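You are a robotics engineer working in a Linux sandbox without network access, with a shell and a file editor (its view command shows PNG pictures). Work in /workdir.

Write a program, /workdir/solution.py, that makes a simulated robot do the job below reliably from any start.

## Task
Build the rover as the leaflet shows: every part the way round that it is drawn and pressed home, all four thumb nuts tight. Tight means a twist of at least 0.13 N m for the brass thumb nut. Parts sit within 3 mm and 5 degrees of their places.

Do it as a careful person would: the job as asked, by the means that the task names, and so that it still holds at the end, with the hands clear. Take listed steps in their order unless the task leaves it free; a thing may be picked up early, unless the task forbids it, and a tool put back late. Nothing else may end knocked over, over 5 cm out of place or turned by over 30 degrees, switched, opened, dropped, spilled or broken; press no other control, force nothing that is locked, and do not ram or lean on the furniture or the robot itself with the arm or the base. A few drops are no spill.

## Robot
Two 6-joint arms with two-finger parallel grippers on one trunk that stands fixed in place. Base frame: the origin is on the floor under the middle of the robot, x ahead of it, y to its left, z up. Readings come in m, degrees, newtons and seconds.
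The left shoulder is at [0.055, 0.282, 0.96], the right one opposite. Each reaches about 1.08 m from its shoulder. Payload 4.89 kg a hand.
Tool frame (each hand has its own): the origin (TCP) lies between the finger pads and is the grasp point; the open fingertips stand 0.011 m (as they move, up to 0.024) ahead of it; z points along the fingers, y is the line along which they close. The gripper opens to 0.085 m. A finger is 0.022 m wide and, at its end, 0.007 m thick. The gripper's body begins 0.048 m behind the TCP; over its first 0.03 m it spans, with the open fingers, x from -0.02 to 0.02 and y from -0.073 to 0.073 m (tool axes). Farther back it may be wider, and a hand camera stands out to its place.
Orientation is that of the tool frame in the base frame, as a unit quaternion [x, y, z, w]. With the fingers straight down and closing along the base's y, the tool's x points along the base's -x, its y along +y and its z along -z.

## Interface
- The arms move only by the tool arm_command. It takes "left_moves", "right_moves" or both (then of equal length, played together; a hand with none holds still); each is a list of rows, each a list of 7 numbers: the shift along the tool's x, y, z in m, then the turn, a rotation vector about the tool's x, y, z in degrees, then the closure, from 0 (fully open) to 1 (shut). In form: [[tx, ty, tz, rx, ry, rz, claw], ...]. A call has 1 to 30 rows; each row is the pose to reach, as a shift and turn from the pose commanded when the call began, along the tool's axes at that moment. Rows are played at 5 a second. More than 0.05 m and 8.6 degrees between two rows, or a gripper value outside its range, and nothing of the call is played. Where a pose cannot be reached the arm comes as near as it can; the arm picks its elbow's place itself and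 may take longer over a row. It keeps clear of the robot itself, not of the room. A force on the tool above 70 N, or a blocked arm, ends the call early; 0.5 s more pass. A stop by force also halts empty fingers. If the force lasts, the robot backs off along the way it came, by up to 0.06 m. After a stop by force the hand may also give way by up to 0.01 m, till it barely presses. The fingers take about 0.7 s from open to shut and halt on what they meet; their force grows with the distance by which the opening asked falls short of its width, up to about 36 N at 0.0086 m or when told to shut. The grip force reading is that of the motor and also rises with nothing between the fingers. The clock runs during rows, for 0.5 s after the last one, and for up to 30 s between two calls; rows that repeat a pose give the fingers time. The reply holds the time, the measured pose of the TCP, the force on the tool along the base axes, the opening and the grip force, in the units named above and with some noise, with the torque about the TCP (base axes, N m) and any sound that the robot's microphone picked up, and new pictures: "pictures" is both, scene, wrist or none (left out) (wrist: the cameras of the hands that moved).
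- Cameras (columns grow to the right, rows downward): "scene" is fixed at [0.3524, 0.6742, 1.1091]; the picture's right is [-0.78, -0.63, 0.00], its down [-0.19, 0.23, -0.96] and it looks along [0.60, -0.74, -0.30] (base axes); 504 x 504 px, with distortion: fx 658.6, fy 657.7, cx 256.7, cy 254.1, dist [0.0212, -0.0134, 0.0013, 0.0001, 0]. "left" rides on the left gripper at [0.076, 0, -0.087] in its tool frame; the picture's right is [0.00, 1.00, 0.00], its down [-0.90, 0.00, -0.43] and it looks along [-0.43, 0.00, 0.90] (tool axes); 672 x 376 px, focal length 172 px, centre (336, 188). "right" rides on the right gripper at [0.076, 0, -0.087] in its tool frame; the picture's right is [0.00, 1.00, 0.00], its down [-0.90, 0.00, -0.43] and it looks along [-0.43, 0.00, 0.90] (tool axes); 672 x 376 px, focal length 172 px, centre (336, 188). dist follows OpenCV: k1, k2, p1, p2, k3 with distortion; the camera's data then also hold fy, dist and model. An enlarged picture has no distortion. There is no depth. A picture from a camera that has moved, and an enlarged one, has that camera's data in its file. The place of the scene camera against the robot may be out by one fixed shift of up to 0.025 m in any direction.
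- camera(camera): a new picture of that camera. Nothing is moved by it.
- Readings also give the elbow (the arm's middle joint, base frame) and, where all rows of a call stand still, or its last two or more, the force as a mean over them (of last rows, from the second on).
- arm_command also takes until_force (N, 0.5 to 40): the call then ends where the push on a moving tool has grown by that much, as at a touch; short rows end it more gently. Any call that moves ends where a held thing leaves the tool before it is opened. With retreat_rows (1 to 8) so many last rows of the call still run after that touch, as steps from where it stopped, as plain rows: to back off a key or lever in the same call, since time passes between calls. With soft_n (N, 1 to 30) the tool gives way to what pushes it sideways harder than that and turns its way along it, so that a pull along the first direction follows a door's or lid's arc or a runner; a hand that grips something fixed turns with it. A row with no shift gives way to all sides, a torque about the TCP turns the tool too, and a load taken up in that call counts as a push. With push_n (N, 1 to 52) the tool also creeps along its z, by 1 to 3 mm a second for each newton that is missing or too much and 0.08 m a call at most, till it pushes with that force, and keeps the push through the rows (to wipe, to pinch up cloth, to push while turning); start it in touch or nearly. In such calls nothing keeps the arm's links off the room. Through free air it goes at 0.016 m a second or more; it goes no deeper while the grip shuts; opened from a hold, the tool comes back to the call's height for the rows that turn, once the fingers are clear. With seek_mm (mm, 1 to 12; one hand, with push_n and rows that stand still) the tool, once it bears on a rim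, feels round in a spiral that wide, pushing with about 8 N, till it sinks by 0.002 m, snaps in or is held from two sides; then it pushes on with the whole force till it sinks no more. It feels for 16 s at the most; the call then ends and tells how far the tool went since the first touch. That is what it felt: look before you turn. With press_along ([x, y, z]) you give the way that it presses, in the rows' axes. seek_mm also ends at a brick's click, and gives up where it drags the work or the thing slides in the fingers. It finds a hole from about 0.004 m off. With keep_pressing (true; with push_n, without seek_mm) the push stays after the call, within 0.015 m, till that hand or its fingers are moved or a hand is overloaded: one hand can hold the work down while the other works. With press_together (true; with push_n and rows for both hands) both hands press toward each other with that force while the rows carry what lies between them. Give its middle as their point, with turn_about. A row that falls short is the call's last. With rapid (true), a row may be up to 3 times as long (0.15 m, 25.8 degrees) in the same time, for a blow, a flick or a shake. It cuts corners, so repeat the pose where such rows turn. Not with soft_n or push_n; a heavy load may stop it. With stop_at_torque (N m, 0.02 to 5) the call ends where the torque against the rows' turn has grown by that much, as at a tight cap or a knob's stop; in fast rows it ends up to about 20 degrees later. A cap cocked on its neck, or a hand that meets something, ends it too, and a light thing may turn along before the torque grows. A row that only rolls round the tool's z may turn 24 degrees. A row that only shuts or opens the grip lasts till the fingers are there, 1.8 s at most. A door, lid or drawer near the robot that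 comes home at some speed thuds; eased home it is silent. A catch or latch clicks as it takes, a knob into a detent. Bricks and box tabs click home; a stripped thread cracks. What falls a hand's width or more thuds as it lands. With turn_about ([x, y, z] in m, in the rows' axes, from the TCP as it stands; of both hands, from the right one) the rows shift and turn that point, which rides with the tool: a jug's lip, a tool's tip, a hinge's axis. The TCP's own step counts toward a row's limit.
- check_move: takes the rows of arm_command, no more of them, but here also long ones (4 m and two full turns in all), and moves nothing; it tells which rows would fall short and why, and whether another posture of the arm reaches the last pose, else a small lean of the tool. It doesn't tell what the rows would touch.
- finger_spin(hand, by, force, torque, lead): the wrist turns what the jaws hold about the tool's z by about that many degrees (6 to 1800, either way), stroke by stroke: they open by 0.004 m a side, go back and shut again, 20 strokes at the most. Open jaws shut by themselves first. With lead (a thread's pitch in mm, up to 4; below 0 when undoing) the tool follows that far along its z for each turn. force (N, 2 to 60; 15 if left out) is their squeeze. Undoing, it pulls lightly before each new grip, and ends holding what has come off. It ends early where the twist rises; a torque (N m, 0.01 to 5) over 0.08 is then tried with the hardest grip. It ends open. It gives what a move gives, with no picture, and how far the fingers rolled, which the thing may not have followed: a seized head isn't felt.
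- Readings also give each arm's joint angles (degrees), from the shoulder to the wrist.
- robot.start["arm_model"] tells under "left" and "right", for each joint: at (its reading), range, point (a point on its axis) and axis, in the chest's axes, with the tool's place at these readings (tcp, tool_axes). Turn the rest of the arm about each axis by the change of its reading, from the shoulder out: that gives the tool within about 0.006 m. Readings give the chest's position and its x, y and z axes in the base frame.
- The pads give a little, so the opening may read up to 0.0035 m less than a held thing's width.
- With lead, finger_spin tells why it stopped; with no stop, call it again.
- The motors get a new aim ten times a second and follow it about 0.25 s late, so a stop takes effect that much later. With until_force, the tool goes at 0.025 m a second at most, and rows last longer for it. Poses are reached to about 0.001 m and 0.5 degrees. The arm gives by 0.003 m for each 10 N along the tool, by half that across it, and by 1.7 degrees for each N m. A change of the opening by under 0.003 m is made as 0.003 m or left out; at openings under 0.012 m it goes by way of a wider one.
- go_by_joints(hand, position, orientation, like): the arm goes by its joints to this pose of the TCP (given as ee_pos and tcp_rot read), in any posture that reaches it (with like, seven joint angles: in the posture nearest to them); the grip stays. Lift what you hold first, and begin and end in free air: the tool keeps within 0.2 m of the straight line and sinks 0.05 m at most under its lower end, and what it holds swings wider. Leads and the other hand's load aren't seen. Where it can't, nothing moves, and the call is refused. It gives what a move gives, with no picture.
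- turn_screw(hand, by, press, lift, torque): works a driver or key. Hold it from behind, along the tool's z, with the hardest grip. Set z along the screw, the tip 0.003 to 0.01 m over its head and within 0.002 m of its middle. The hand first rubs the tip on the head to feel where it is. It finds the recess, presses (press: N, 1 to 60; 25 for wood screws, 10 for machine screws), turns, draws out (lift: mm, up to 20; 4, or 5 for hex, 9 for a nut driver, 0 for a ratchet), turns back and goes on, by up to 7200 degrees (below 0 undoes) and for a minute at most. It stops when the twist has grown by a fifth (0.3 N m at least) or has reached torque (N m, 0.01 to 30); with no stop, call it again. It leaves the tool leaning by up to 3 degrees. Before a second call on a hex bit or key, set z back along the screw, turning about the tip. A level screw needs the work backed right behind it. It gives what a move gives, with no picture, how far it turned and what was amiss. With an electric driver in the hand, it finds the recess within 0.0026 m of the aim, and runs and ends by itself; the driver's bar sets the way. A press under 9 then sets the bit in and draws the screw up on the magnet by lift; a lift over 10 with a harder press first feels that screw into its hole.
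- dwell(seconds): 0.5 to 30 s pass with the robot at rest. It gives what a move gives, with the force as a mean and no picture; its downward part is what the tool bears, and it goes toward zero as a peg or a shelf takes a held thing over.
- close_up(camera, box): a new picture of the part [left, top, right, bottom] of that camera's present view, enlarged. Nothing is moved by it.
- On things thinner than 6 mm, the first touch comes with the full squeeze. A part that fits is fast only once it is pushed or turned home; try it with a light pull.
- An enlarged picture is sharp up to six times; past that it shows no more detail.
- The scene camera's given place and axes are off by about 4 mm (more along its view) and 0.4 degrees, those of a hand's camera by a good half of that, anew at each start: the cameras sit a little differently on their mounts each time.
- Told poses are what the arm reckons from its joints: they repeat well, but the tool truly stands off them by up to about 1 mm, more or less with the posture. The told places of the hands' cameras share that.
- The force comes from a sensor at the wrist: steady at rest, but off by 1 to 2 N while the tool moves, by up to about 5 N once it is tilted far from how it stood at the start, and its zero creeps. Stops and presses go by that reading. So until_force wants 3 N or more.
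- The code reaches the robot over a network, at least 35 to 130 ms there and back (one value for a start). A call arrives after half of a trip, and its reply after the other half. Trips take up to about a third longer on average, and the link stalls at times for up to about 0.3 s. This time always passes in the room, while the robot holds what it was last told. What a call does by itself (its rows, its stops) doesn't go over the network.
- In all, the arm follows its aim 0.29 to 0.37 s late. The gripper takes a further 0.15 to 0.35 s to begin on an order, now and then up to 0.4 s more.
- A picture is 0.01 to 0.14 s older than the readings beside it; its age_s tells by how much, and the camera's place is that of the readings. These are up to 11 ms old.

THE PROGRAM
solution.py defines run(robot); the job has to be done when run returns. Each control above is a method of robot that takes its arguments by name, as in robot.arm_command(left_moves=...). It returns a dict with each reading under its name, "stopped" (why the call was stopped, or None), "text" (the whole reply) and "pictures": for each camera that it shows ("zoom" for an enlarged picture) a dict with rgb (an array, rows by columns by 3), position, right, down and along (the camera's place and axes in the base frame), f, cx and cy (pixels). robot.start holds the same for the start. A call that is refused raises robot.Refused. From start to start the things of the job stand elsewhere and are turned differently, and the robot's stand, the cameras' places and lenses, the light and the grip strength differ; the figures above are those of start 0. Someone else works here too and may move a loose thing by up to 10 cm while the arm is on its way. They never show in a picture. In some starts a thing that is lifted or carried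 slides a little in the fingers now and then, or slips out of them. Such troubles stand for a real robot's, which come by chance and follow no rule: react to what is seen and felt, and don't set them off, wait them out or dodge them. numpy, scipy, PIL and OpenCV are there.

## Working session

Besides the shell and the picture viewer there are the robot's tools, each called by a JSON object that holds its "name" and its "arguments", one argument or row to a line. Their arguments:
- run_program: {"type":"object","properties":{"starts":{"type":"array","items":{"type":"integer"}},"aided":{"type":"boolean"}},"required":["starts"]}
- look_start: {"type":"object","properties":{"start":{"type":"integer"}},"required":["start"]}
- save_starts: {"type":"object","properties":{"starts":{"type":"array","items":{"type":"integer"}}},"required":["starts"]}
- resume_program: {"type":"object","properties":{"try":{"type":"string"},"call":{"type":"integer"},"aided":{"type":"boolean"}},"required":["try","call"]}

Start 0 reads:
t: 0.0
left_ee_pos: [0.5778, 0.2663, 1.082]
left_tcp_rot: [0.0, 1.0, 0.0, 0.0]
left_wrist_force: [0.0, 0.0, 0.0]
left_torque: [0.0, 0.0, 0.0]
left_opening: 0.0853
left_gripper_force: 0.0
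left_joint angles: [2.2, 4.8, 0.0, 93.9, 98.7, 90.0, 2.2]
left_elbow: [0.0949, 0.412, 1.384]
right_ee_pos: [0.5059, -0.2402, 1.0781]
right_tcp_rot: [0.0, 1.0, 0.0, 0.0]
right_wrist_force: [0.0, 0.0, 0.0]
right_torque: [0.0, 0.0, 0.0]
right_opening: 0.0853
right_gripper_force: 0.1
right_joint angles: [5.8, -3.4, 0.0, 102.8, 99.4, 90.0, 5.7]
right_elbow: [0.035, -0.416, 1.3841]
chest position: [0.0001, -0.0001, 0.9601]
chest axes: [[1.0, 0.0, 0.0], [0.0, 1.0, 0.0], [0.0, 0.0, 1.0]]
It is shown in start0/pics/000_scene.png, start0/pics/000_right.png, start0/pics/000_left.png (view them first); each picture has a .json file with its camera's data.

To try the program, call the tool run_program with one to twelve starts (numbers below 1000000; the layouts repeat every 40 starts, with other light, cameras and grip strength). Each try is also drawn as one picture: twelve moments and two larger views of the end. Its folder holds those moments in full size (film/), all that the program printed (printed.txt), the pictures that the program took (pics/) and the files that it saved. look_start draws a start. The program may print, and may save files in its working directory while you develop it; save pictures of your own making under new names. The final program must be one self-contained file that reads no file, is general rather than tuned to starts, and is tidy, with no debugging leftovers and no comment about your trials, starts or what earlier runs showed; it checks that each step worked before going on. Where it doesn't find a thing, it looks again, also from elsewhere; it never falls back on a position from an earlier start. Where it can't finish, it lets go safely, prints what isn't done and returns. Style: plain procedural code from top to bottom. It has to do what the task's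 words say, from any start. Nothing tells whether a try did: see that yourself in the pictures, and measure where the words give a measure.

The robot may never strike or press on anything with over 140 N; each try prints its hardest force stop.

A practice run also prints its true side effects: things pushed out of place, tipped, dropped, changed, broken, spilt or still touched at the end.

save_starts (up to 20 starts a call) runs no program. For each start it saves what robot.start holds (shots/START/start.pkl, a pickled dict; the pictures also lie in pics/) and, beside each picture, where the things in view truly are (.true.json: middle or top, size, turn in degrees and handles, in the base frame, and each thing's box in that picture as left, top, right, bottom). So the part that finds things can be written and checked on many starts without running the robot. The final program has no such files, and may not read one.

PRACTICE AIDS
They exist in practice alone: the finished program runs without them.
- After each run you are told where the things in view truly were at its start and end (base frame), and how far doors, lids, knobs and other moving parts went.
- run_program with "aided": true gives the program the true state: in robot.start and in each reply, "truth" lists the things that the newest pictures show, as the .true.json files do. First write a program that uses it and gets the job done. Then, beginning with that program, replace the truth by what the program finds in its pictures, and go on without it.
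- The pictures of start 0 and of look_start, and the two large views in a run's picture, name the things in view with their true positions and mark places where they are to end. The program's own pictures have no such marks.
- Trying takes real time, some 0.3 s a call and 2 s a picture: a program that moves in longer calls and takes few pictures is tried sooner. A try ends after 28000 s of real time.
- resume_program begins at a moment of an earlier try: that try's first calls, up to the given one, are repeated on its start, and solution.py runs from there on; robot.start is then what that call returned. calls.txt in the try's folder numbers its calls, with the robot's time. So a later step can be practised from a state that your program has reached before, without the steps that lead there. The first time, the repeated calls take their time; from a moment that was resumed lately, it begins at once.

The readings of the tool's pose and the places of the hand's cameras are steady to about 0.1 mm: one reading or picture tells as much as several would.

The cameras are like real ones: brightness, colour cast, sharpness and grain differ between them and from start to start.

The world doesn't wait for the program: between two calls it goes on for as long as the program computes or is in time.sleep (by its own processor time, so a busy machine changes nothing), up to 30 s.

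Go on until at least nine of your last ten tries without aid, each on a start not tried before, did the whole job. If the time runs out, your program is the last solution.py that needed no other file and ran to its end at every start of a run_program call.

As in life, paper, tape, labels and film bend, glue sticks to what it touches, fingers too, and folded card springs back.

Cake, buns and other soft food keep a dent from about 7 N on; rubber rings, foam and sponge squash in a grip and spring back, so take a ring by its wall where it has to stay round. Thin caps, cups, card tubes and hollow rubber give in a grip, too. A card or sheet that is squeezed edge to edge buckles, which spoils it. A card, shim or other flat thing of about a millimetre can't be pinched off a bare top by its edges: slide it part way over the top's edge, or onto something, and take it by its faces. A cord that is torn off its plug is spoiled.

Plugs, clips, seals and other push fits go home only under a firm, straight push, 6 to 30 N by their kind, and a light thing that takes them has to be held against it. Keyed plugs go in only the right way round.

```bash
cd /workdir; ls -laR . | head -50; for f in start0/pics/*.json; do echo $f; cat $f; echo; done; nproc; free -g; python3 -V
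```

```text
.:
total 16
drwxr-xr-x  4 agent agent 4096 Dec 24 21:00 .
drwxr-xr-x 22 root  root  4096 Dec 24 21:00 ..
drwxr-xr-x  2 agent agent 4096 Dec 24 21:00 pics
drwxr-xr-x  3 agent agent 4096 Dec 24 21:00 start0

./pics:
total 8
drwxr-xr-x 2 agent agent 4096 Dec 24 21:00 .
drwxr-xr-x 4 agent agent 4096 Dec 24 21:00 ..

./start0:
total 12
drwxr-xr-x 3 agent agent 4096 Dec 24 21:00 .
drwxr-xr-x 4 agent agent 4096 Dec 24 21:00 ..
drwxr-xr-x 2 agent agent 4096 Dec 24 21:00 pics

./start0/pics:
total 1052
drwxr-xr-x 2 agent agent   4096 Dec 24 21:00 .
drwxr-xr-x 3 agent agent   4096 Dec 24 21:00 ..
-rw-r--r-- 1 agent agent    196 Jan  1  1970 000_left.json
-rw-r--r-- 1 agent agent 336196 Jan  1  1970 000_left.png
-rw-r--r-- 1 agent agent    197 Jan  1  1970 000_right.json
-rw-r--r-- 1 agent agent 367616 Jan  1  1970 000_right.png
-rw-r--r-- 1 agent agent    275 Jan  1  1970 000_scene.json
-rw-r--r-- 1 agent agent 345425 Jan  1  1970 000_scene.png
start0/pics/000_left.json
{"position": [0.5024, 0.2664, 1.1686], "right": [-0.0008, 1.0, -0.0025], "down": [0.9024, 0.0018, 0.4308], "along": [0.4308, -0.002, -0.9024], "f": 171.6, "cx": 336.0, "cy": 188.0, "age_s": 0.044}
start0/pics/000_right.json
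{"position": [0.4296, -0.2413, 1.1651], "right": [-0.0011, 1.0, -0.0017], "down": [0.9024, 0.0017, 0.4309], "along": [0.4309, -0.001, -0.9024], "f": 171.6, "cx": 336.0, "cy": 188.0, "age_s": 0.025}
start0/pics/000_scene.json
{"position": [0.3524, 0.6742, 1.1091], "right": [-0.7777, -0.6286, 0.0], "down": [-0.1859, 0.23, -0.9553], "along": [0.6005, -0.7429, -0.2957], "f": 658.6, "cx": 256.7, "cy": 254.1, "fy": 657.7, "dist": [0.0212, -0.0134, 0.0013, 0.0001, 0], "model": "radial", "age_s": 0.024}
2
               total        used        free      shared  buff/cache   available
Mem:               3           0           3           0           0           3
Swap:              0           0           0
Python 3.13.15
```

View /workdir/start0/pics/000_scene.png

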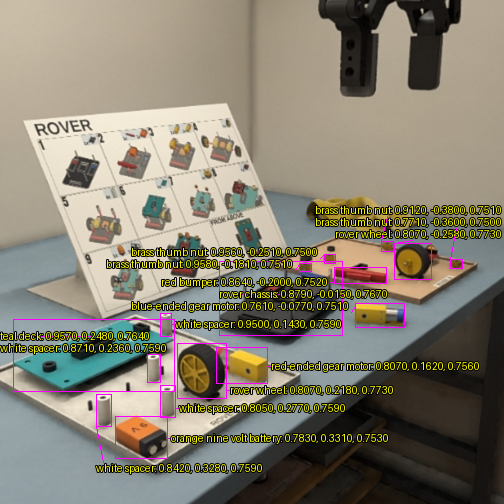

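View /workdir/start0/pics/000_right.png

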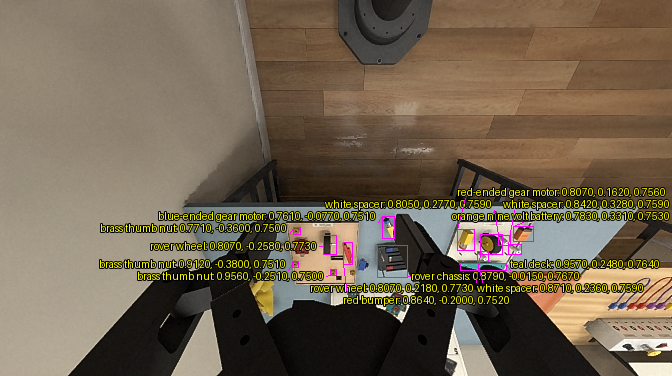

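View /workdir/start0/pics/000_left.png

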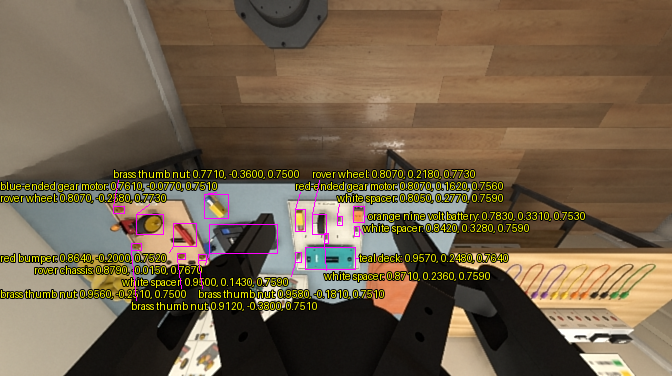

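{"name": "save_starts", "arguments": {
  "starts": [0,1,2,3,4,5,6,7,8,9,10,11,12,13,14,15,16,17,18,19]
}}

```text
shots/0: start.pkl, pics/000_scene.true.json, pics/000_right.true.json, pics/000_left.true.json
shots/1: start.pkl, pics/000_scene.true.json, pics/000_right.true.json, pics/000_left.true.json
shots/2: start.pkl, pics/000_scene.true.json, pics/000_right.true.json, pics/000_left.true.json
shots/3: start.pkl, pics/000_scene.true.json, pics/000_right.true.json, pics/000_left.true.json
shots/4: start.pkl, pics/000_scene.true.json, pics/000_right.true.json, pics/000_left.true.json
shots/5: start.pkl, pics/000_scene.true.json, pics/000_right.true.json, pics/000_left.true.json
shots/6: start.pkl, pics/000_scene.true.json, pics/000_right.true.json, pics/000_left.true.json
shots/7: start.pkl, pics/000_scene.true.json, pics/000_right.true.json, pics/000_left.true.json
shots/8: start.pkl, pics/000_scene.true.json, pics/000_right.true.json, pics/000_left.true.json
shots/9: start.pkl, pics/000_scene.true.json, pics/000_right.true.json, pics/000_left.true.json
shots/10: start.pkl, pics/000_scene.true.json, pics/000_right.true.json, pics/000_left.true.json
shots/11: start.pkl, pics/000_scene.true.json, pics/000_right.true.json, pics/000_left.true.json
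shots/12: start.pkl, pics/000_scene.true.json, pics/000_right.true.json, pics/000_left.true.json
shots/13: start.pkl, pics/000_scene.true.json, pics/000_right.true.json, pics/000_left.true.json
shots/14: start.pkl, pics/000_scene.true.json, pics/000_right.true.json, pics/000_left.true.json
shots/15: start.pkl, pics/000_scene.true.json, pics/000_right.true.json, pics/000_left.true.json
shots/16: start.pkl, pics/000_scene.true.json, pics/000_right.true.json, pics/000_left.true.json
shots/17: start.pkl, pics/000_scene.true.json, pics/000_right.true.json, pics/000_left.true.json
shots/18: start.pkl, pics/000_scene.true.json, pics/000_right.true.json, pics/000_left.true.json
shots/19: start.pkl, pics/000_scene.true.json, pics/000_right.true.json, pics/000_left.true.json
```

```bash
cd /workdir; ls -R shots/0; cat shots/0/pics/000_left.true.json; echo; python3 -c "
import pickle
d=pickle.load(open('shots/0/start.pkl','rb'))
for k,v in d.items():
    if k=='pictures':
        for c,p in v.items(): print(c,{a:(b.shape if hasattr(b,'shape') and a=='rgb' else b) for a,b in p.items()})
    else: print(k,v)
"; pip list 2>/dev/null
```

```text
shots/0:
pics
start.pkl

shots/0/pics:
000_left.json
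000_left.png
000_left.true.json
000_right.json
000_right.png
000_right.true.json
000_scene.json
000_scene.png
000_scene.true.json
{"time_s": 0.0, "things": [{"name": "rover chassis", "centre": [0.879, -0.015, 0.767], "size": [0.108, 0.176, 0.053], "yaw": -172.0, "tilt": 0, "foot_top_z": [0.74, 0.793], "box": [209, 224, 277, 253]}, {"name": "orange nine volt battery", "centre": [0.783, 0.331, 0.753], "size": [0.026, 0.048, 0.017], "yaw": 87.0, "tilt": 0, "foot_top_z": [0.745, 0.762], "box": [353, 206, 364, 222]}, {"name": "white spacer", "centre": [0.871, 0.236, 0.759], "size": [0.012, 0.012, 0.028], "yaw": 122.0, "tilt": 0, "foot_top_z": [0.745, 0.773], "box": [324, 233, 328, 243]}, {"name": "white spacer", "centre": [0.842, 0.328, 0.759], "size": [0.012, 0.012, 0.028], "yaw": 159.0, "tilt": 0, "foot_top_z": [0.745, 0.773], "box": [354, 226, 359, 236]}, {"name": "white spacer", "centre": [0.805, 0.277, 0.759], "size": [0.012, 0.012, 0.028], "yaw": -19.0, "tilt": 0, "foot_top_z": [0.745, 0.773], "box": [337, 216, 342, 225]}, {"name": "white spacer", "centre": [0.95, 0.143, 0.759], "size": [0.012, 0.012, 0.028], "yaw": -139.0, "tilt": 0, "foot_top_z": [0.745, 0.773], "box": [295, 252, 301, 262]}, {"name": "teal deck", "centre": [0.957, 0.248, 0.764], "size": [0.096, 0.16, 0.014], "yaw": 0.0, "tilt": 0, "foot_top_z": [0.757, 0.771], "box": [305, 247, 355, 269]}, {"name": "red-ended gear motor", "centre": [0.807, 0.162, 0.756], "size": [0.019, 0.066, 0.022], "yaw": -90.0, "tilt": 0, "foot_top_z": [0.745, 0.768], "box": [295, 209, 305, 231]}, {"name": "rover wheel", "centre": [0.807, 0.218, 0.773], "size": [0.056, 0.056, 0.036], "yaw": -93.0, "tilt": 90, "foot_top_z": [0.745, 0.801], "box": [312, 214, 326, 234]}, {"name": "blue-ended gear motor", "centre": [0.761, -0.077, 0.751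], "size": [0.019, 0.066, 0.022], "yaw": 118.0, "tilt": 0, "foot_top_z": [0.74, 0.763], "box": [204, 194, 228, 218]}, {"name": "rover wheel", "centre": [0.807, -0.258, 0.773], "size": [0.056, 0.056, 0.036], "yaw": -89.0, "tilt": 90, "foot_top_z": [0.745, 0.801], "box": [136, 214, 163, 234]}, {"name": "red bumper", "centre": [0.864, -0.2, 0.752], "size": [0.084, 0.015, 0.018], "yaw": 15.0, "tilt": 90, "foot_top_z": [0.745, 0.76], "box": [173, 223, 196, 246]}, {"name": "brass thumb nut", "centre": [0.958, -0.181, 0.751], "size": [0.019, 0.02, 0.011], "yaw": 72.0, "tilt": 7, "foot_top_z": [0.744, 0.758], "box": [198, 254, 206, 260]}, {"name": "brass thumb nut", "centre": [0.956, -0.251, 0.75], "size": [0.019, 0.02, 0.011], "yaw": -18.0, "tilt": 0, "foot_top_z": [0.745, 0.756], "box": [177, 253, 185, 259]}, {"name": "brass thumb nut", "centre": [0.771, -0.36, 0.75], "size": [0.019, 0.02, 0.011], "yaw": -12.0, "tilt": 0, "foot_top_z": [0.745, 0.756], "box": [113, 206, 124, 213]}, {"name": "brass thumb nut", "centre": [0.912, -0.38, 0.751], "size": [0.019, 0.02, 0.011], "yaw": -166.0, "tilt": 8, "foot_top_z": [0.744, 0.758], "box": [131, 243, 141, 250]}]}
stopped None
text t: 0.0
left_ee_pos: [0.5778, 0.2663, 1.082]
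left_tcp_rot: [0.0, 1.0, 0.0, 0.0]
left_wrist_force: [0.0, 0.0, 0.0]
left_torque: [0.0, 0.0, 0.0]
left_opening: 0.0853
left_gripper_force: 0.0
left_joint angles: [2.2, 4.8, 0.0, 93.9, 98.7, 90.0, 2.2]
left_elbow: [0.0949, 0.412, 1.384]
right_ee_pos: [0.5059, -0.2402, 1.0781]
right_tcp_rot: [0.0, 1.0, 0.0, 0.0]
right_wrist_force: [0.0, 0.0, 0.0]
right_torque: [0.0, 0.0, 0.0]
right_opening: 0.0853
right_gripper_force: 0.1
right_joint angles: [5.8, -3.4, 0.0, 102.8, 99.4, 90.0, 5.7]
right_elbow: [0.035, -0.416, 1.3841]
chest position: [0.0001, -0.0001, 0.9601]
chest axes: [[1.0, 0.0, 0.0], [0.0, 1.0, 0.0], [0.0, 0.0, 1.0]]
t 0.0
left_ee_pos [0.5778, 0.2663, 1.082]
left_tcp_rot [0.0, 1.0, 0.0, 0.0]
left_wrist_force [0.0, 0.0, 0.0]
left_torque [0.0, 0.0, 0.0]
left_opening 0.0853
left_gripper_force 0.0
left_joint angles [2.2, 4.8, 0.0, 93.9, 98.7, 90.0, 2.2]
left_elbow [0.0949, 0.412, 1.384]
right_ee_pos [0.5059, -0.2402, 1.0781]
right_tcp_rot [0.0, 1.0, 0.0, 0.0]
right_wrist_force [0.0, 0.0, 0.0]
right_torque [0.0, 0.0, 0.0]
right_opening 0.0853
right_gripper_force 0.1
right_joint angles [5.8, -3.4, 0.0, 102.8, 99.4, 90.0, 5.7]
right_elbow [0.035, -0.416, 1.3841]
chest position [0.0001, -0.0001, 0.9601]
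chest axes [[1.0, 0.0, 0.0], [0.0, 1.0, 0.0], [0.0, 0.0, 1.0]]
scene {'position': array([0.3524, 0.6742, 1.1091]), 'right': array([-0.7777, -0.6286,  0.    ]), 'down': array([-0.1859,  0.23  , -0.9553]), 'along': array([ 0.6005, -0.7429, -0.2957]), 'f': 658.6, 'cx': 256.7, 'cy': 254.1, 'fy': 657.7, 'dist': array([ 0.0212, -0.0134,  0.0013,  0.0001,  0.    ]), 'model': 'radial', 'age_s': 0.024, 'rgb': (504, 504, 3)}
right {'position': array([ 0.4296, -0.2413,  1.1651]), 'right': array([-0.0011,  1.    , -0.0017]), 'down': array([0.9024, 0.0017, 0.4309]), 'along': array([ 0.4309, -0.001 , -0.9024]), 'f': 171.6, 'cx': 336.0, 'cy': 188.0, 'age_s': 0.025, 'rgb': (376, 672, 3)}
left {'position': array([0.5024, 0.2664, 1.1686]), 'right': array([-8.0e-04,  1.0e+00, -2.5e-03]), 'down': array([0.9024, 0.0018, 0.4308]), 'along': array([ 0.4308, -0.002 , -0.9024]), 'f': 171.6, 'cx': 336.0, 'cy': 188.0, 'age_s': 0.044, 'rgb': (376, 672, 3)}
arm_model {'left': {'at': [2.15, 4.81, 0.0, 93.92, 98.73, 89.97, 2.16], 'range': [[-170.0, 170.0], [-95.0, 112.0], [0.0, 0.0], [2.0, 164.0], [-66.0, 273.0], [-170.0, 170.0], [-175.0, 175.0]], 'point': [[0.06, 0.42, 0.0], [0.0548, 0.2821, 0.0], [0.0548, 0.2821, 0.0], [0.0954, 0.4117, 0.4235], [0.4825, 0.3971, 0.364], [0.4778, 0.2702, 0.364], [0.5777, 0.2664, 0.264]], 'axis': [[0.0, 0.0, -1.0], [0.0376, 0.9993, 0.0], [0.0, 0.0, 0.0], [0.0376, 0.9993, 0.0], [-0.0376, -0.9993, 0.0], [0.9993, -0.0376, 0.0], [0.0001, 0.0005, 1.0]], 'slides': [False, False, False, False, False, False, False], 'tcp': [0.5777, 0.2663, 0.1219], 'tool_axes': [[-1.0, -0.0002, 0.0001], [-0.0002, 1.0, -0.0005], [-0.0001, -0.0005, -1.0]]}, 'right': {'at': [5.76, -3.35, 0.0, 102.76, 99.4, 89.97, 5.72], 'range': [[-170.0, 170.0], [-95.0, 112.0], [0.0, 0.0], [2.0, 164.0], [-66.0, 273.0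], [-170.0, 170.0], [-175.0, 175.0]], 'point': [[0.06, -0.42, 0.0], [0.0461, -0.2827, 0.0], [0.0461, -0.2827, 0.0], [0.0346, -0.4155, 0.4243], [0.4193, -0.3767, 0.3602], [0.4066, -0.2503, 0.3602], [0.5061, -0.2402, 0.2602]], 'axis': [[0.0, 0.0, 1.0], [-0.1004, 0.9949, 0.0], [0.0, 0.0, 0.0], [-0.1004, 0.9949, 0.0], [0.1004, -0.9949, 0.0], [-0.9949, -0.1004, 0.0002], [-0.0002, 0.0005, -1.0]], 'slides': [False, False, False, False, False, False, False], 'tcp': [0.506, -0.2402, 0.1181], 'tool_axes': [[-1.0, -0.0008, 0.0002], [-0.0008, 1.0, 0.0005], [-0.0002, 0.0005, -1.0]]}}
```

{"name": "save_starts", "arguments": {
  "starts": [20,21,22,23,24,25,26,27,28,29,30,31,32,33,34,35,36,37,38,39]
}}

```text
shots/20: start.pkl, pics/000_scene.true.json, pics/000_right.true.json, pics/000_left.true.json
shots/21: start.pkl, pics/000_scene.true.json, pics/000_right.true.json, pics/000_left.true.json
shots/22: start.pkl, pics/000_scene.true.json, pics/000_right.true.json, pics/000_left.true.json
shots/23: start.pkl, pics/000_scene.true.json, pics/000_right.true.json, pics/000_left.true.json
shots/24: start.pkl, pics/000_scene.true.json, pics/000_right.true.json, pics/000_left.true.json
shots/25: start.pkl, pics/000_scene.true.json, pics/000_right.true.json, pics/000_left.true.json
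shots/26: start.pkl, pics/000_scene.true.json, pics/000_right.true.json, pics/000_left.true.json
shots/27: start.pkl, pics/000_scene.true.json, pics/000_right.true.json, pics/000_left.true.json
shots/28: start.pkl, pics/000_scene.true.json, pics/000_right.true.json, pics/000_left.true.json
shots/29: start.pkl, pics/000_scene.true.json, pics/000_right.true.json, pics/000_left.true.json
shots/30: start.pkl, pics/000_scene.true.json, pics/000_right.true.json, pics/000_left.true.json
shots/31: start.pkl, pics/000_scene.true.json, pics/000_right.true.json, pics/000_left.true.json
shots/32: start.pkl, pics/000_scene.true.json, pics/000_right.true.json, pics/000_left.true.json
shots/33: start.pkl, pics/000_scene.true.json, pics/000_right.true.json, pics/000_left.true.json
shots/34: start.pkl, pics/000_scene.true.json, pics/000_right.true.json, pics/000_left.true.json
shots/35: start.pkl, pics/000_scene.true.json, pics/000_right.true.json, pics/000_left.true.json
shots/36: start.pkl, pics/000_scene.true.json, pics/000_right.true.json, pics/000_left.true.json
shots/37: start.pkl, pics/000_scene.true.json, pics/000_right.true.json, pics/000_left.true.json
shots/38: start.pkl, pics/000_scene.true.json, pics/000_right.true.json, pics/000_left.true.json
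shots/39: start.pkl, pics/000_scene.true.json, pics/000_right.true.json, pics/000_left.true.json
```

View /workdir/tmp/m0.png

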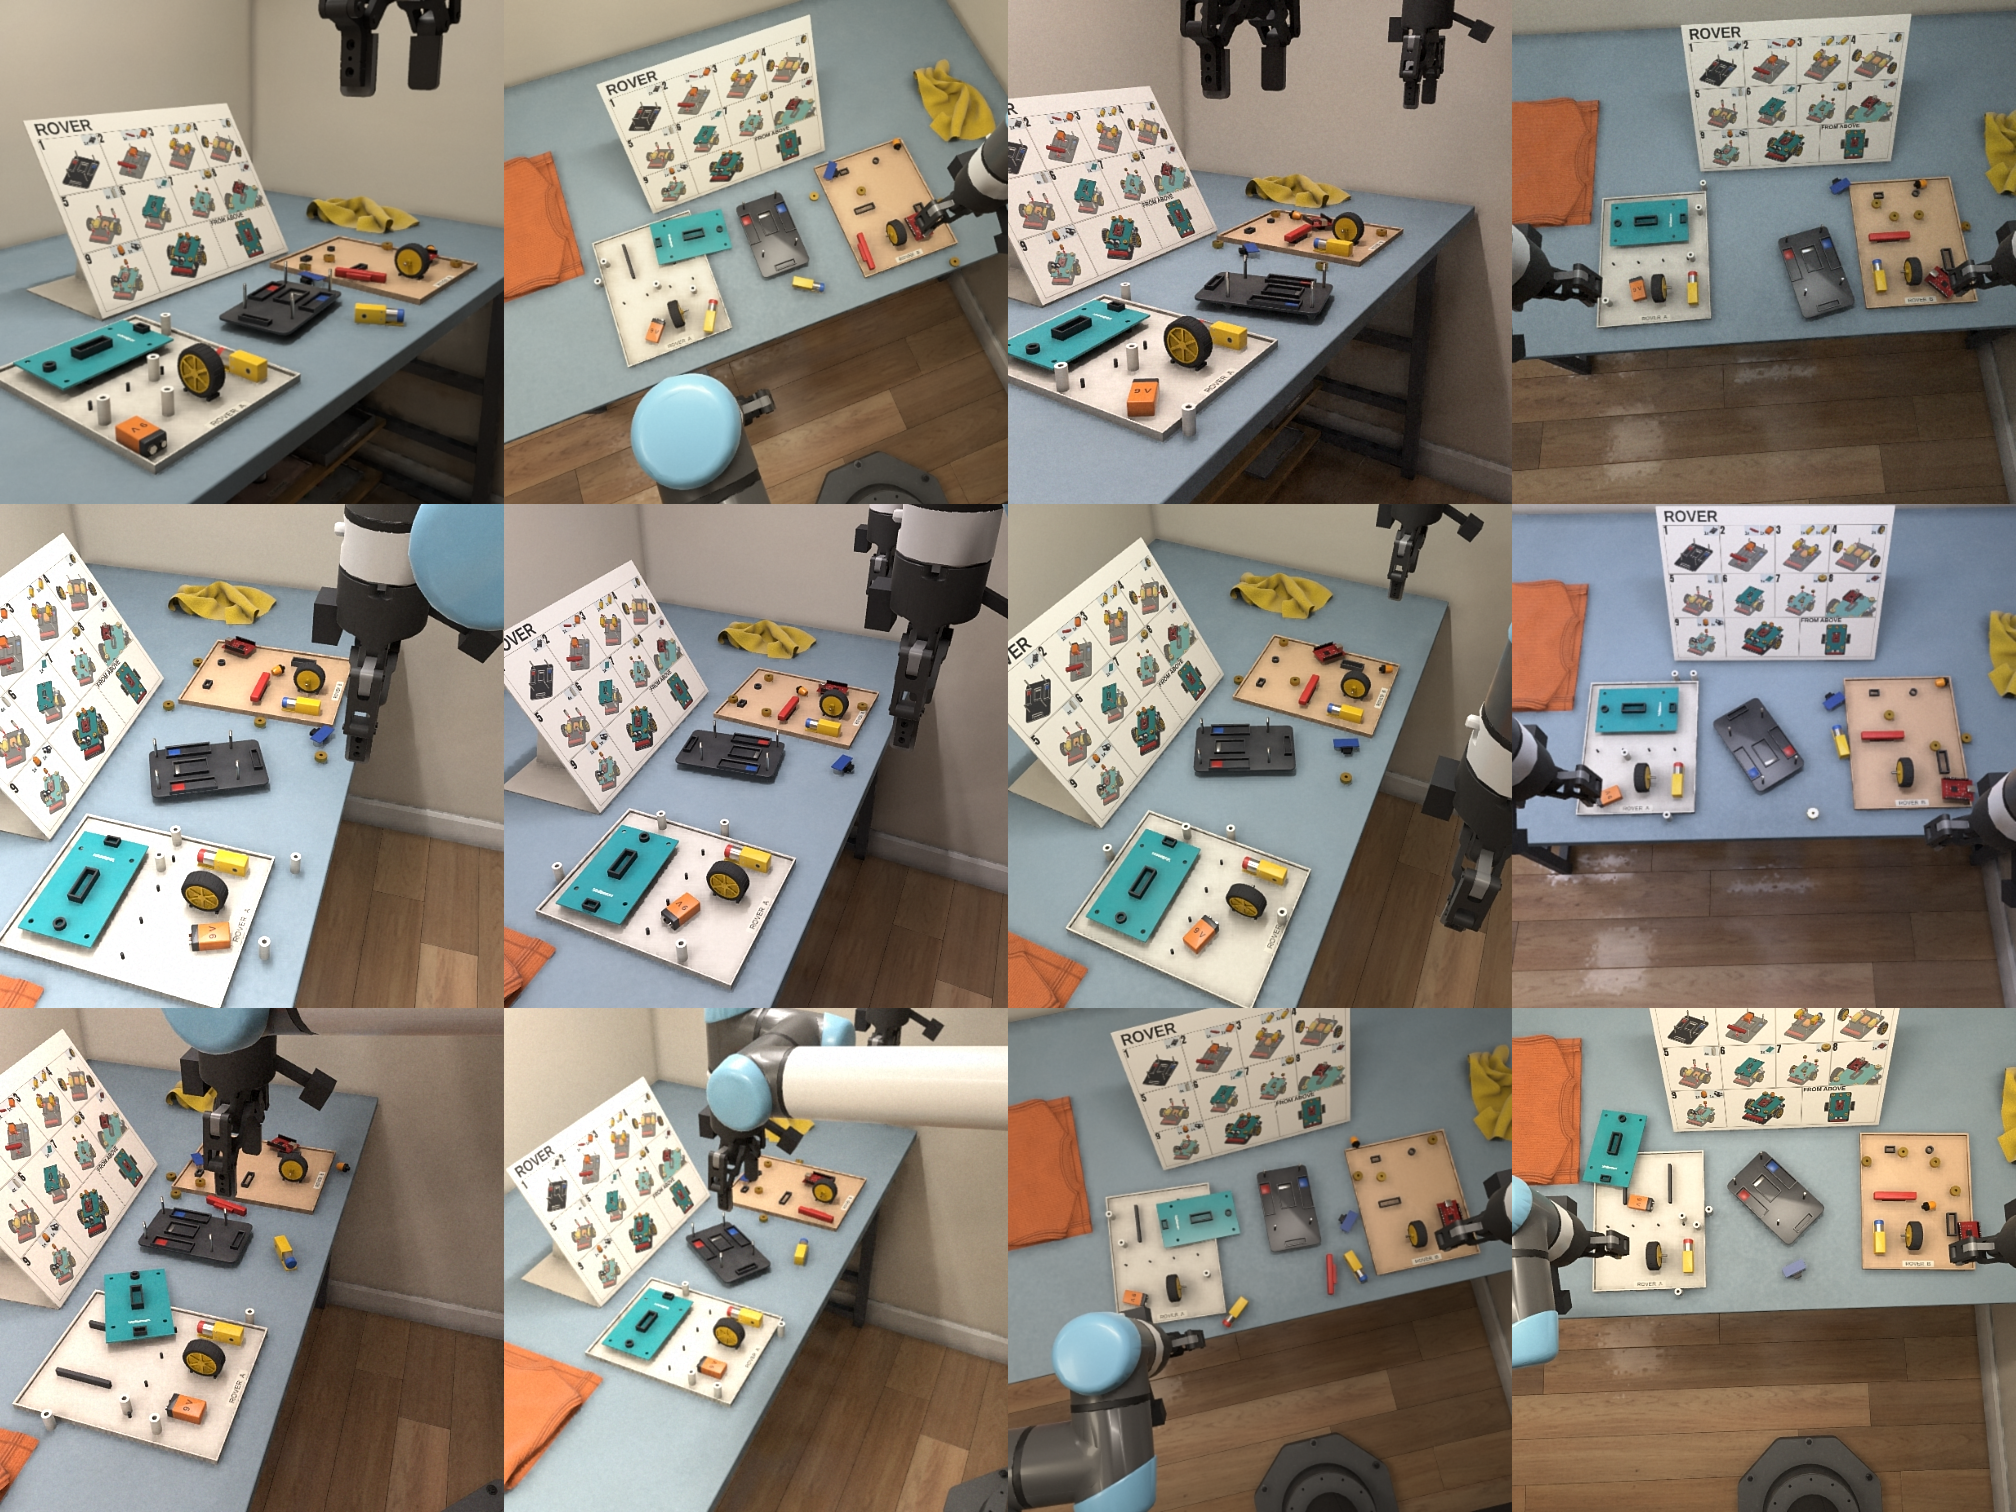

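```bash
cd /workdir; cat > tools_truth.py <<'E'
import json,glob,collections
def truth(i):
    out={}
    for c in ('scene','left','right'):
        for t in json.load(open(f'/workdir/shots/{i}/pics/000_{c}.true.json'))['things']:
            out[(t['name'],tuple(t['centre']))]=t
    return list(out.values())
if __name__=='__main__':
    by=collections.defaultdict(list)
    for i in range(40):
        for t in truth(i): by[t['name']].append((i,t))
    for n,l in by.items():
        print('==',n,len(l),set(tuple(t['size']) for i,t in l), set(k for i,t in l for k in t))
        if 'spacer' in n or 'nut' in n:
            print([ (i,t['centre'],t['tilt']) for i,t in l if t['tilt']>2])
            import numpy as np
            c=np.array([t['centre'] for i,t in l]);print(c.min(0),c.max(0))
            continue
        print('; '.join(f"{i}: {t['centre'][0]:.3f} {t['centre'][1]:.3f} {t['centre'][2]:.3f} y{t['yaw']:.0f} t{t['tilt']}" for i,t in l))
E
python3 tools_truth.py
```

```text
== rover chassis 40 {(0.108, 0.176, 0.053)} {'box', 'centre', 'name', 'size', 'tilt', 'yaw', 'foot_top_z'}
0: 0.879 -0.015 0.767 y-172 t0; 1: 0.805 0.080 0.767 y-90 t0; 2: 0.777 0.119 0.767 y103 t0; 3: 0.777 0.023 0.767 y-77 t0; 4: 0.860 -0.054 0.767 y-64 t0; 5: 0.889 -0.065 0.767 y98 t0; 6: 0.887 -0.103 0.767 y-66 t0; 7: 0.880 0.059 0.767 y122 t0; 8: 0.772 -0.088 0.767 y-90 t0; 9: 0.772 0.050 0.767 y-124 t0; 10: 0.824 -0.031 0.767 y-92 t0; 11: 0.820 0.087 0.767 y-46 t0; 12: 0.821 0.053 0.767 y-111 t0; 13: 0.797 0.109 0.767 y-21 t0; 14: 0.900 0.063 0.767 y1 t0; 15: 0.923 0.014 0.767 y98 t0; 16: 0.827 -0.057 0.767 y-103 t0; 17: 0.751 0.003 0.767 y85 t0; 18: 0.743 0.091 0.767 y126 t0; 19: 0.891 0.059 0.767 y81 t0; 20: 0.870 0.012 0.767 y133 t0; 21: 0.810 0.058 0.767 y-82 t0; 22: 0.823 0.003 0.767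 y2 t0; 23: 0.789 0.080 0.767 y-97 t0; 24: 0.804 -0.058 0.767 y-131 t0; 25: 0.790 0.100 0.767 y-87 t0; 26: 0.828 0.017 0.767 y16 t0; 27: 0.760 0.120 0.767 y-90 t0; 28: 0.751 0.030 0.767 y-95 t0; 29: 0.761 0.072 0.767 y-79 t0; 30: 0.896 0.042 0.767 y-71 t0; 31: 0.791 0.087 0.767 y98 t0; 32: 0.868 0.041 0.767 y-24 t0; 33: 0.861 -0.004 0.767 y88 t0; 34: 0.649 0.040 0.767 y-95 t0; 35: 0.891 0.041 0.767 y-129 t0; 36: 0.930 -0.083 0.767 y-90 t0; 37: 0.822 0.081 0.767 y118 t0; 38: 0.761 0.036 0.767 y143 t0; 39: 0.831 0.089 0.767 y111 t0
== orange nine volt battery 40 {(0.026, 0.048, 0.017)} {'box', 'centre', 'name', 'size', 'tilt', 'yaw', 'foot_top_z'}
0: 0.783 0.331 0.753 y87 t0; 1: 0.695 0.376 0.753 y-128 t0; 2: 0.747 0.414 0.753 y-147 t0; 3: 0.763 0.377 0.753 y-78 t0; 4: 0.758 0.228 0.753 y-69 t0; 5: 0.799 0.282 0.753 y-20 t0; 6: 0.797 0.235 0.753 y164 t0; 7: 0.777 0.342 0.753 y24 t0; 8: 0.657 0.245 0.753 y-90 t0; 9: 0.657 0.345 0.753 y-90 t0; 10: 0.706 0.316 0.753 y156 t0; 11: 0.817 0.354 0.753 y168 t0; 12: 0.766 0.357 0.753 y-91 t0; 13: 0.765 0.437 0.753 y-12 t0; 14: 0.787 0.344 0.753 y-149 t0; 15: 0.827 0.339 0.753 y-84 t0; 16: 0.707 0.245 0.753 y-90 t0; 17: 0.653 0.330 0.753 y-79 t0; 18: 0.691 0.422 0.753 y-66 t0; 19: 0.757 0.395 0.753 y-90 t0; 20: 0.736 0.312 0.753 y-108 t0; 21: 0.852 0.414 0.753 y93 t0; 22: 0.690 0.337 0.753 y-175 t0; 23: 0.676 0.403 0.753 y-91 t0; 24: 0.757 0.245 0.753 y-90 t0; 25: 0.788 0.422 0.753 y-117 t0; 26: 0.780 0.358 0.753 y110 t0; 27: 0.642 0.427 0.753 y-114 t0; 28: 0.704 0.306 0.753 y-96 t0; 29: 0.646 0.379 0.753 y-88 t0; 30: 0.807 0.438 0.753 y154 t0; 31: 0.698 0.351 0.753 y-92 t0; 32: 0.735 0.323 0.753 y76 t0; 33: 0.807 0.295 0.753 y-90 t0; 34: 0.543 0.360 0.753 y-89 t0; 35: 0.785 0.343 0.753 y-122 t0; 36: 0.829 0.235 0.753 y-63 t0; 37: 0.715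 0.383 0.753 y-133 t0; 38: 0.733 0.358 0.753 y55 t0; 39: 0.773 0.411 0.753 y166 t0
== white spacer 159 {(0.012, 0.012, 0.028)} {'box', 'centre', 'name', 'size', 'tilt', 'yaw', 'foot_top_z'}
[(17, [0.595, 0.255, 0.761], 6), (18, [0.856, 0.473, 0.746], 90), (25, [0.721, 0.202, 0.746], 90), (25, [0.766, 0.233, 0.761], 7), (26, [0.999, 0.257, 0.746], 90), (32, [1.005, 0.266, 0.746], 90)]
[0.49  0.071 0.746] [1.033 0.473 0.761]
== teal deck 40 {(0.096, 0.16, 0.014)} {'box', 'centre', 'name', 'size', 'tilt', 'yaw', 'foot_top_z'}
0: 0.957 0.248 0.764 y0 t0; 1: 0.863 0.246 0.759 y175 t6; 2: 0.907 0.348 0.764 y0 t0; 3: 0.905 0.356 0.764 y1 t0; 4: 0.930 0.201 0.764 y-1 t0; 5: 0.906 0.254 0.764 y-178 t0; 6: 0.907 0.198 0.764 y0 t0; 7: 0.957 0.298 0.764 y0 t0; 8: 0.798 0.090 0.758 y-151 t6; 9: 0.807 0.298 0.764 y0 t0; 10: 0.842 0.159 0.760 y180 t6; 11: 0.935 0.408 0.759 y-102 t7; 12: 0.914 0.307 0.764 y-1 t0; 13: 0.945 0.396 0.763 y-74 t9; 14: 0.982 0.264 0.764 y8 t0; 15: 0.957 0.298 0.764 y0 t0; 16: 0.886 0.234 0.764 y-179 t5; 17: 0.809 0.272 0.764 y172 t0; 18: 0.857 0.348 0.764 y0 t0; 19: 0.907 0.348 0.764 y0 t0; 20: 0.907 0.248 0.764 y0 t0; 21: 0.866 0.239 0.758 y156 t6; 22: 0.830 0.255 0.764 y174 t0; 23: 0.868 0.375 0.762 y101 t7; 24: 0.907 0.198 0.764 y0 t0; 25: 0.907 0.348 0.764 y0 t0; 26: 0.905 0.272 0.764 y-11 t0; 27: 0.846 0.418 0.760 y92 t10; 28: 0.855 0.273 0.764 y158 t0; 29: 0.806 0.222 0.757 y-104 t6; 30: 0.955 0.261 0.759 y-19 t6; 31: 0.884 0.292 0.764 y-174 t0; 32: 0.907 0.298 0.764 y0 t0; 33: 1.033 0.289 0.759 y-112 t9; 34: 0.712 0.314 0.764 y12 t0; 35: 0.966 0.252 0.764 y-174 t6; 36: 0.957 0.215 0.764 y5 t0; 37: 0.870 0.339 0.764 y-5 t0; 38: 0.882 0.266 0.764 y3 t0; 39: 0.907 0.348 0.764 y0 t0
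== red-ended gear motor 40 {(0.019, 0.066, 0.022)} {'box', 'centre', 'name', 'size', 'tilt', 'yaw', 'foot_top_z'}
0: 0.807 0.162 0.756 y-90 t0; 1: 0.682 0.262 0.756 y-118 t0; 2: 0.757 0.262 0.756 y-90 t0; 3: 0.756 0.268 0.756 y-89 t0; 4: 0.778 0.118 0.756 y-91 t0; 5: 0.757 0.162 0.756 y-90 t0; 6: 0.757 0.112 0.756 y-90 t0; 7: 0.807 0.212 0.756 y-90 t0; 8: 0.657 0.112 0.756 y-90 t0; 9: 0.657 0.212 0.756 y-90 t0; 10: 0.634 0.125 0.751 y41 t0; 11: 0.707 0.262 0.756 y-90 t0; 12: 0.762 0.224 0.756 y-91 t0; 13: 0.752 0.286 0.756 y-92 t0; 14: 0.797 0.211 0.756 y-91 t0; 15: 0.807 0.212 0.756 y-90 t0; 16: 0.707 0.112 0.756 y-90 t0; 17: 0.657 0.162 0.756 y-90 t0; 18: 0.707 0.262 0.756 y-90 t0; 19: 0.757 0.262 0.756 y-90 t0; 20: 0.683 0.135 0.751 y3 t0; 21: 0.707 0.262 0.756 y-90 t0; 22: 0.661 0.179 0.756 y-91 t0; 23: 0.674 0.270 0.756 y-91 t0; 24: 0.757 0.112 0.756 y-90 t0; 25: 0.757 0.262 0.756 y-90 t0; 26: 0.724 0.222 0.756 y-116 t0; 27: 0.644 0.272 0.756 y-85 t0; 28: 0.690 0.173 0.756 y-96 t0; 29: 0.703 0.421 0.756 y-88 t0; 30: 0.959 0.428 0.756 y112 t0; 31: 0.694 0.218 0.756 y-92 t0; 32: 0.757 0.212 0.756 y-90 t0; 33: 0.807 0.162 0.756 y-90 t0; 34: 0.529 0.242 0.756 y-89 t0; 35: 0.794 0.223 0.756 y-90 t0; 36: 0.816 0.115 0.756 y-85 t0; 37: 0.713 0.265 0.756 y-95 t0; 38: 0.711 0.201 0.756 y-92 t0; 39: 0.757 0.262 0.756 y-90 t0
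== rover wheel 80 {(0.056, 0.056, 0.036)} {'box', 'centre', 'name', 'size', 'tilt', 'yaw', 'foot_top_z'}
0: 0.807 0.218 0.773 y-93 t90; 0: 0.807 -0.258 0.773 y-89 t90; 1: 0.707 0.318 0.773 y-92 t90; 1: 0.707 -0.158 0.773 y-89 t90; 2: 0.757 0.318 0.773 y-92 t90; 2: 0.778 -0.170 0.773 y-87 t90; 3: 0.755 0.324 0.773 y-91 t90; 3: 0.757 -0.158 0.773 y-89 t90; 4: 0.779 0.174 0.773 y-93 t90; 4: 0.757 -0.308 0.773 y-88 t90; 5: 0.757 0.218 0.773 y-91 t90; 5: 0.763 -0.265 0.773 y-89 t90; 6: 0.757 0.168 0.773 y-91 t90; 6: 0.752 -0.315 0.773 y-88 t90; 7: 0.807 0.268 0.773 y-93 t90; 7: 0.807 -0.208 0.773 y-88 t90; 8: 0.657 0.168 0.773 y-92 t90; 8: 0.657 -0.308 0.773 y-92 t90; 9: 0.657 0.268 0.773 y-92 t90; 9: 0.657 -0.208 0.773 y-91 t90; 10: 0.706 0.227 0.773 y-95 t90; 10: 0.706 -0.265 0.773 y-90 t90; 11: 0.707 0.318 0.773 y-88 t90; 11: 0.730 -0.170 0.773 y-92 t90; 12: 0.764 0.280 0.773 y-93 t90; 12: 0.757 -0.208 0.773 y-90 t90; 13: 0.755 0.342 0.773 y-92 t90; 13: 0.757 -0.158 0.773 y-89 t90; 14: 0.798 0.267 0.773 y-92 t90; 14: 0.793 -0.215 0.773 y-90 t90; 15: 0.807 0.268 0.773 y-91 t90; 15: 0.807 -0.208 0.773 y-85 t90; 16: 0.707 0.168 0.773 y-91 t90; 16: 0.704 -0.311 0.773 y-55 t90; 17: 0.657 0.218 0.773 y-97 t90; 17: 0.657 -0.258 0.773 y-89 t90; 18: 0.707 0.318 0.773 y-93 t90; 18: 0.707 -0.158 0.773 y-88 t90; 19: 0.757 0.318 0.773 y-92 t90; 19: 0.757 -0.158 0.773 y-89 t90; 20: 0.757 0.218 0.773 y-91 t90; 20: 0.757 -0.258 0.773 y-90 t90; 21: 0.707 0.318 0.773 y-88 t90; 21: 0.707 -0.158 0.773 y-89 t90; 22: 0.662 0.235 0.773 y-91 t90; 22: 0.657 -0.258 0.773 y-89 t90; 23: 0.675 0.326 0.773 y-91 t90; 23: 0.657 -0.158 0.773 y-91 t90; 24: 0.757 0.168 0.773 y-92 t90; 24: 0.757 -0.308 0.773 y-86 t90; 25: 0.757 0.318 0.773 y-93 t90; 25: 0.757 -0.158 0.773 y-88 t90; 26: 0.752 0.271 0.773 y-104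 t90; 26: 0.757 -0.208 0.773 y-89 t90; 27: 0.639 0.328 0.773 y-86 t90; 27: 0.634 -0.161 0.773 y-86 t90; 28: 0.696 0.229 0.773 y-98 t90; 28: 0.707 -0.258 0.773 y-89 t90; 29: 0.649 0.302 0.773 y-89 t90; 29: 0.646 -0.169 0.773 y-86 t90; 30: 0.791 0.338 0.773 y-91 t90; 30: 0.812 -0.163 0.773 y-84 t90; 31: 0.696 0.274 0.773 y-93 t90; 31: 0.716 -0.209 0.773 y-91 t90; 32: 0.757 0.268 0.773 y-92 t90; 32: 0.757 -0.208 0.773 y-88 t90; 33: 0.807 0.218 0.773 y-92 t90; 33: 0.807 -0.258 0.773 y-87 t90; 34: 0.543 0.283 0.773 y-91 t90; 34: 0.557 -0.208 0.773 y-92 t90; 35: 0.793 0.279 0.773 y-91 t90; 35: 0.790 -0.213 0.773 y-90 t90; 36: 0.810 0.171 0.773 y-86 t90; 36: 0.807 -0.308 0.773 y-89 t90; 37: 0.718 0.321 0.773 y-97 t90; 37: 0.707 -0.158 0.773 y-89 t90; 38: 0.713 0.257 0.773 y-93 t90; 38: 0.707 -0.208 0.773 y-90 t90; 39: 0.757 0.318 0.773 y-92 t90; 39: 0.757 -0.158 0.773 y-87 t90
== blue-ended gear motor 40 {(0.019, 0.066, 0.022)} {'box', 'centre', 'name', 'size', 'tilt', 'yaw', 'foot_top_z'}
0: 0.761 -0.077 0.751 y118 t0; 1: 0.673 0.050 0.751 y147 t0; 2: 0.778 -0.114 0.756 y-90 t0; 3: 0.757 -0.102 0.756 y-90 t0; 4: 0.757 -0.252 0.756 y-90 t0; 5: 0.764 -0.209 0.756 y-91 t0; 6: 0.751 -0.259 0.756 y-89 t0; 7: 0.882 -0.103 0.751 y-80 t0; 8: 0.613 -0.089 0.751 y33 t0; 9: 0.634 -0.015 0.751 y-168 t0; 10: 0.671 -0.138 0.751 y108 t0; 11: 0.732 -0.114 0.756 y-92 t0; 12: 0.717 -0.085 0.751 y-164 t0; 13: 0.714 -0.030 0.751 y93 t0; 14: 0.796 -0.159 0.756 y-93 t0; 15: 0.760 0.002 0.751 y104 t0; 16: 0.691 -0.246 0.756 y-75 t0; 17: 0.644 -0.190 0.756 y-80 t0; 18: 0.843 -0.043 0.751 y97 t0; 19: 0.735 0.054 0.751 y27 t0; 20: 0.699 -0.049 0.751 y33 t0; 21: 0.707 -0.102 0.756 y-90 t0; 22: 0.653 -0.106 0.751 y-13 t0; 23: 0.605 -0.022 0.751 y90 t0; 24: 0.818 -0.193 0.751 y-76 t0; 25: 0.760 -0.042 0.751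 y-119 t0; 26: 0.686 0.000 0.751 y-128 t0; 27: 0.610 -0.102 0.756 y-66 t0; 28: 0.677 -0.090 0.751 y102 t0; 29: 0.609 0.004 0.751 y117 t0; 30: 0.812 -0.107 0.756 y-89 t0; 31: 0.688 -0.029 0.751 y-154 t0; 32: 0.728 0.003 0.751 y-100 t0; 33: 0.807 -0.202 0.756 y-90 t0; 34: 0.592 -0.159 0.756 y-98 t0; 35: 0.791 -0.157 0.756 y-91 t0; 36: 0.739 -0.167 0.751 y-19 t0; 37: 0.754 -0.105 0.756 y-84 t0; 38: 0.648 -0.096 0.751 y99 t0; 39: 0.753 -0.031 0.751 y-113 t0
== red bumper 40 {(0.084, 0.015, 0.018)} {'box', 'centre', 'name', 'size', 'tilt', 'yaw', 'foot_top_z'}
0: 0.864 -0.200 0.752 y15 t90; 1: 0.697 -0.091 0.752 y-5 t90; 2: 0.861 -0.147 0.756 y-90 t0; 3: 0.840 -0.135 0.756 y-90 t0; 4: 0.840 -0.285 0.756 y-90 t0; 5: 0.846 -0.244 0.756 y-91 t0; 6: 0.834 -0.291 0.756 y-89 t0; 7: 0.890 -0.185 0.756 y-90 t0; 8: 0.754 -0.189 0.747 y-14 t90; 9: 0.652 -0.150 0.752 y174 t90; 10: 0.667 -0.086 0.747 y169 t90; 11: 0.813 -0.150 0.756 y-92 t0; 12: 0.733 -0.173 0.752 y-120 t90; 13: 0.840 -0.135 0.756 y-90 t0; 14: 0.895 -0.156 0.752 y-28 t90; 15: 0.919 -0.093 0.747 y-179 t90; 16: 0.788 -0.288 0.756 y-90 t0; 17: 0.652 -0.123 0.747 y156 t90; 18: 0.773 -0.165 0.752 y92 t90; 19: 0.901 -0.043 0.747 y-180 t90; 20: 0.938 -0.267 0.752 y56 t90; 21: 0.653 -0.001 0.747 y-157 t90; 22: 0.588 -0.089 0.747 y-123 t90; 23: 0.740 -0.135 0.756 y-90 t0; 24: 0.907 -0.303 0.752 y-3 t90; 25: 0.840 -0.135 0.756 y-90 t0; 26: 0.695 -0.098 0.747 y0 t90; 27: 0.716 -0.137 0.756 y-89 t0; 28: 0.790 -0.235 0.756 y-90 t0; 29: 0.742 -0.051 0.747 y164 t90; 30: 0.871 -0.166 0.752 y-94 t90; 31: 0.917 -0.186 0.753 y84 t51; 32: 0.867 -0.148 0.752 y163 t90; 33: 0.900 -0.138 0.747 y-10 t90; 34: 0.633 -0.090 0.747 y15 t90; 35: 0.871 -0.147 0.752 y174 t90; 36: 0.890 -0.285 0.756 y-90 t0; 37: 0.669 -0.045 0.747 y-178 t90; 38: 0.790 -0.185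 0.756 y-90 t0; 39: 0.779 -0.110 0.752 y-13 t90
== brass thumb nut 160 {(0.019, 0.02, 0.011)} {'box', 'centre', 'name', 'size', 'tilt', 'yaw', 'foot_top_z'}
[(0, [0.958, -0.181, 0.751], 7), (0, [0.912, -0.38, 0.751], 8), (3, [0.857, -0.299, 0.748], 27), (8, [0.862, -0.407, 0.751], 3), (9, [0.77, -0.349, 0.748], 28), (10, [0.86, -0.191, 0.751], 5), (10, [0.672, -0.385, 0.751], 7), (11, [0.889, -0.099, 0.751], 8), (12, [0.984, -0.175, 0.748], 30), (13, [0.963, -0.299, 0.748], 30), (15, [0.736, -0.186, 0.748], 27), (16, [0.903, -0.294, 0.752], 20), (16, [0.655, -0.4, 0.751], 4), (18, [0.737, -0.299, 0.748], 33), (20, [0.879, -0.254, 0.75], 180), (25, [1.069, -0.169, 0.745], 180), (27, [0.633, -0.392, 0.745], 180), (29, [0.623, -0.092, 0.751], 7), (29, [0.596, -0.258, 0.751], 7), (31, [0.821, -0.35, 0.748], 28), (34, [0.716, -0.131, 0.751], 7), (36, [0.862, -0.448, 0.748], 30), (37, [0.912, -0.155, 0.751], 4)]
[ 0.584 -0.448  0.745] [1.069 0.059 0.752]
== red driver board 1 {(0.042, 0.059, 0.022)} {'box', 'centre', 'name', 'size', 'tilt', 'yaw', 'foot_top_z'}
33: 0.834 -0.315 0.756 y82 t2
```

```bash
cd /workdir; cat > solution.py <<'E'
import numpy as np, time
from PIL import Image
def run(robot):
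    print(dir(robot))
    # leaflet at start 3, scene camera
    x0,y0=172,20
    for r in range(2):
        for c in range(3):
            b=[168+c*74,15+r*76,168+c*74+84,15+r*76+84]
            t=time.time()
            o=robot.close_up(camera='scene',box=b)
            p=o['pictures']['zoom']
            print(b,p['rgb'].shape,{k:v for k,v in p.items() if k!='rgb'},time.time()-t)
    print(o['text'])
    o=robot.close_up(camera='left',box=[280,190,392,280]);p=o['pictures']['zoom']
    print(p['rgb'].shape,{k:v for k,v in p.items() if k!='rgb'})
    o=robot.close_up(camera='left',box=[200,100,472,376]);p=o['pictures']['zoom']
    print(p['rgb'].shape,{k:v for k,v in p.items() if k!='rgb'})
    o=robot.close_up(camera='left',box=[0,0,672,376]);p=o['pictures']['zoom']
    print(p['rgb'].shape,{k:v for k,v in p.items() if k!='rgb'})
    o=robot.close_up(camera='left',box=[300,200,340,220]);p=o['pictures']['zoom']
    print(p['rgb'].shape,{k:v for k,v in p.items() if k!='rgb'})
    print(o['text'])
    print([ (t['name']) for t in o.get('truth',[])])
E
```

```text
(no output)
```

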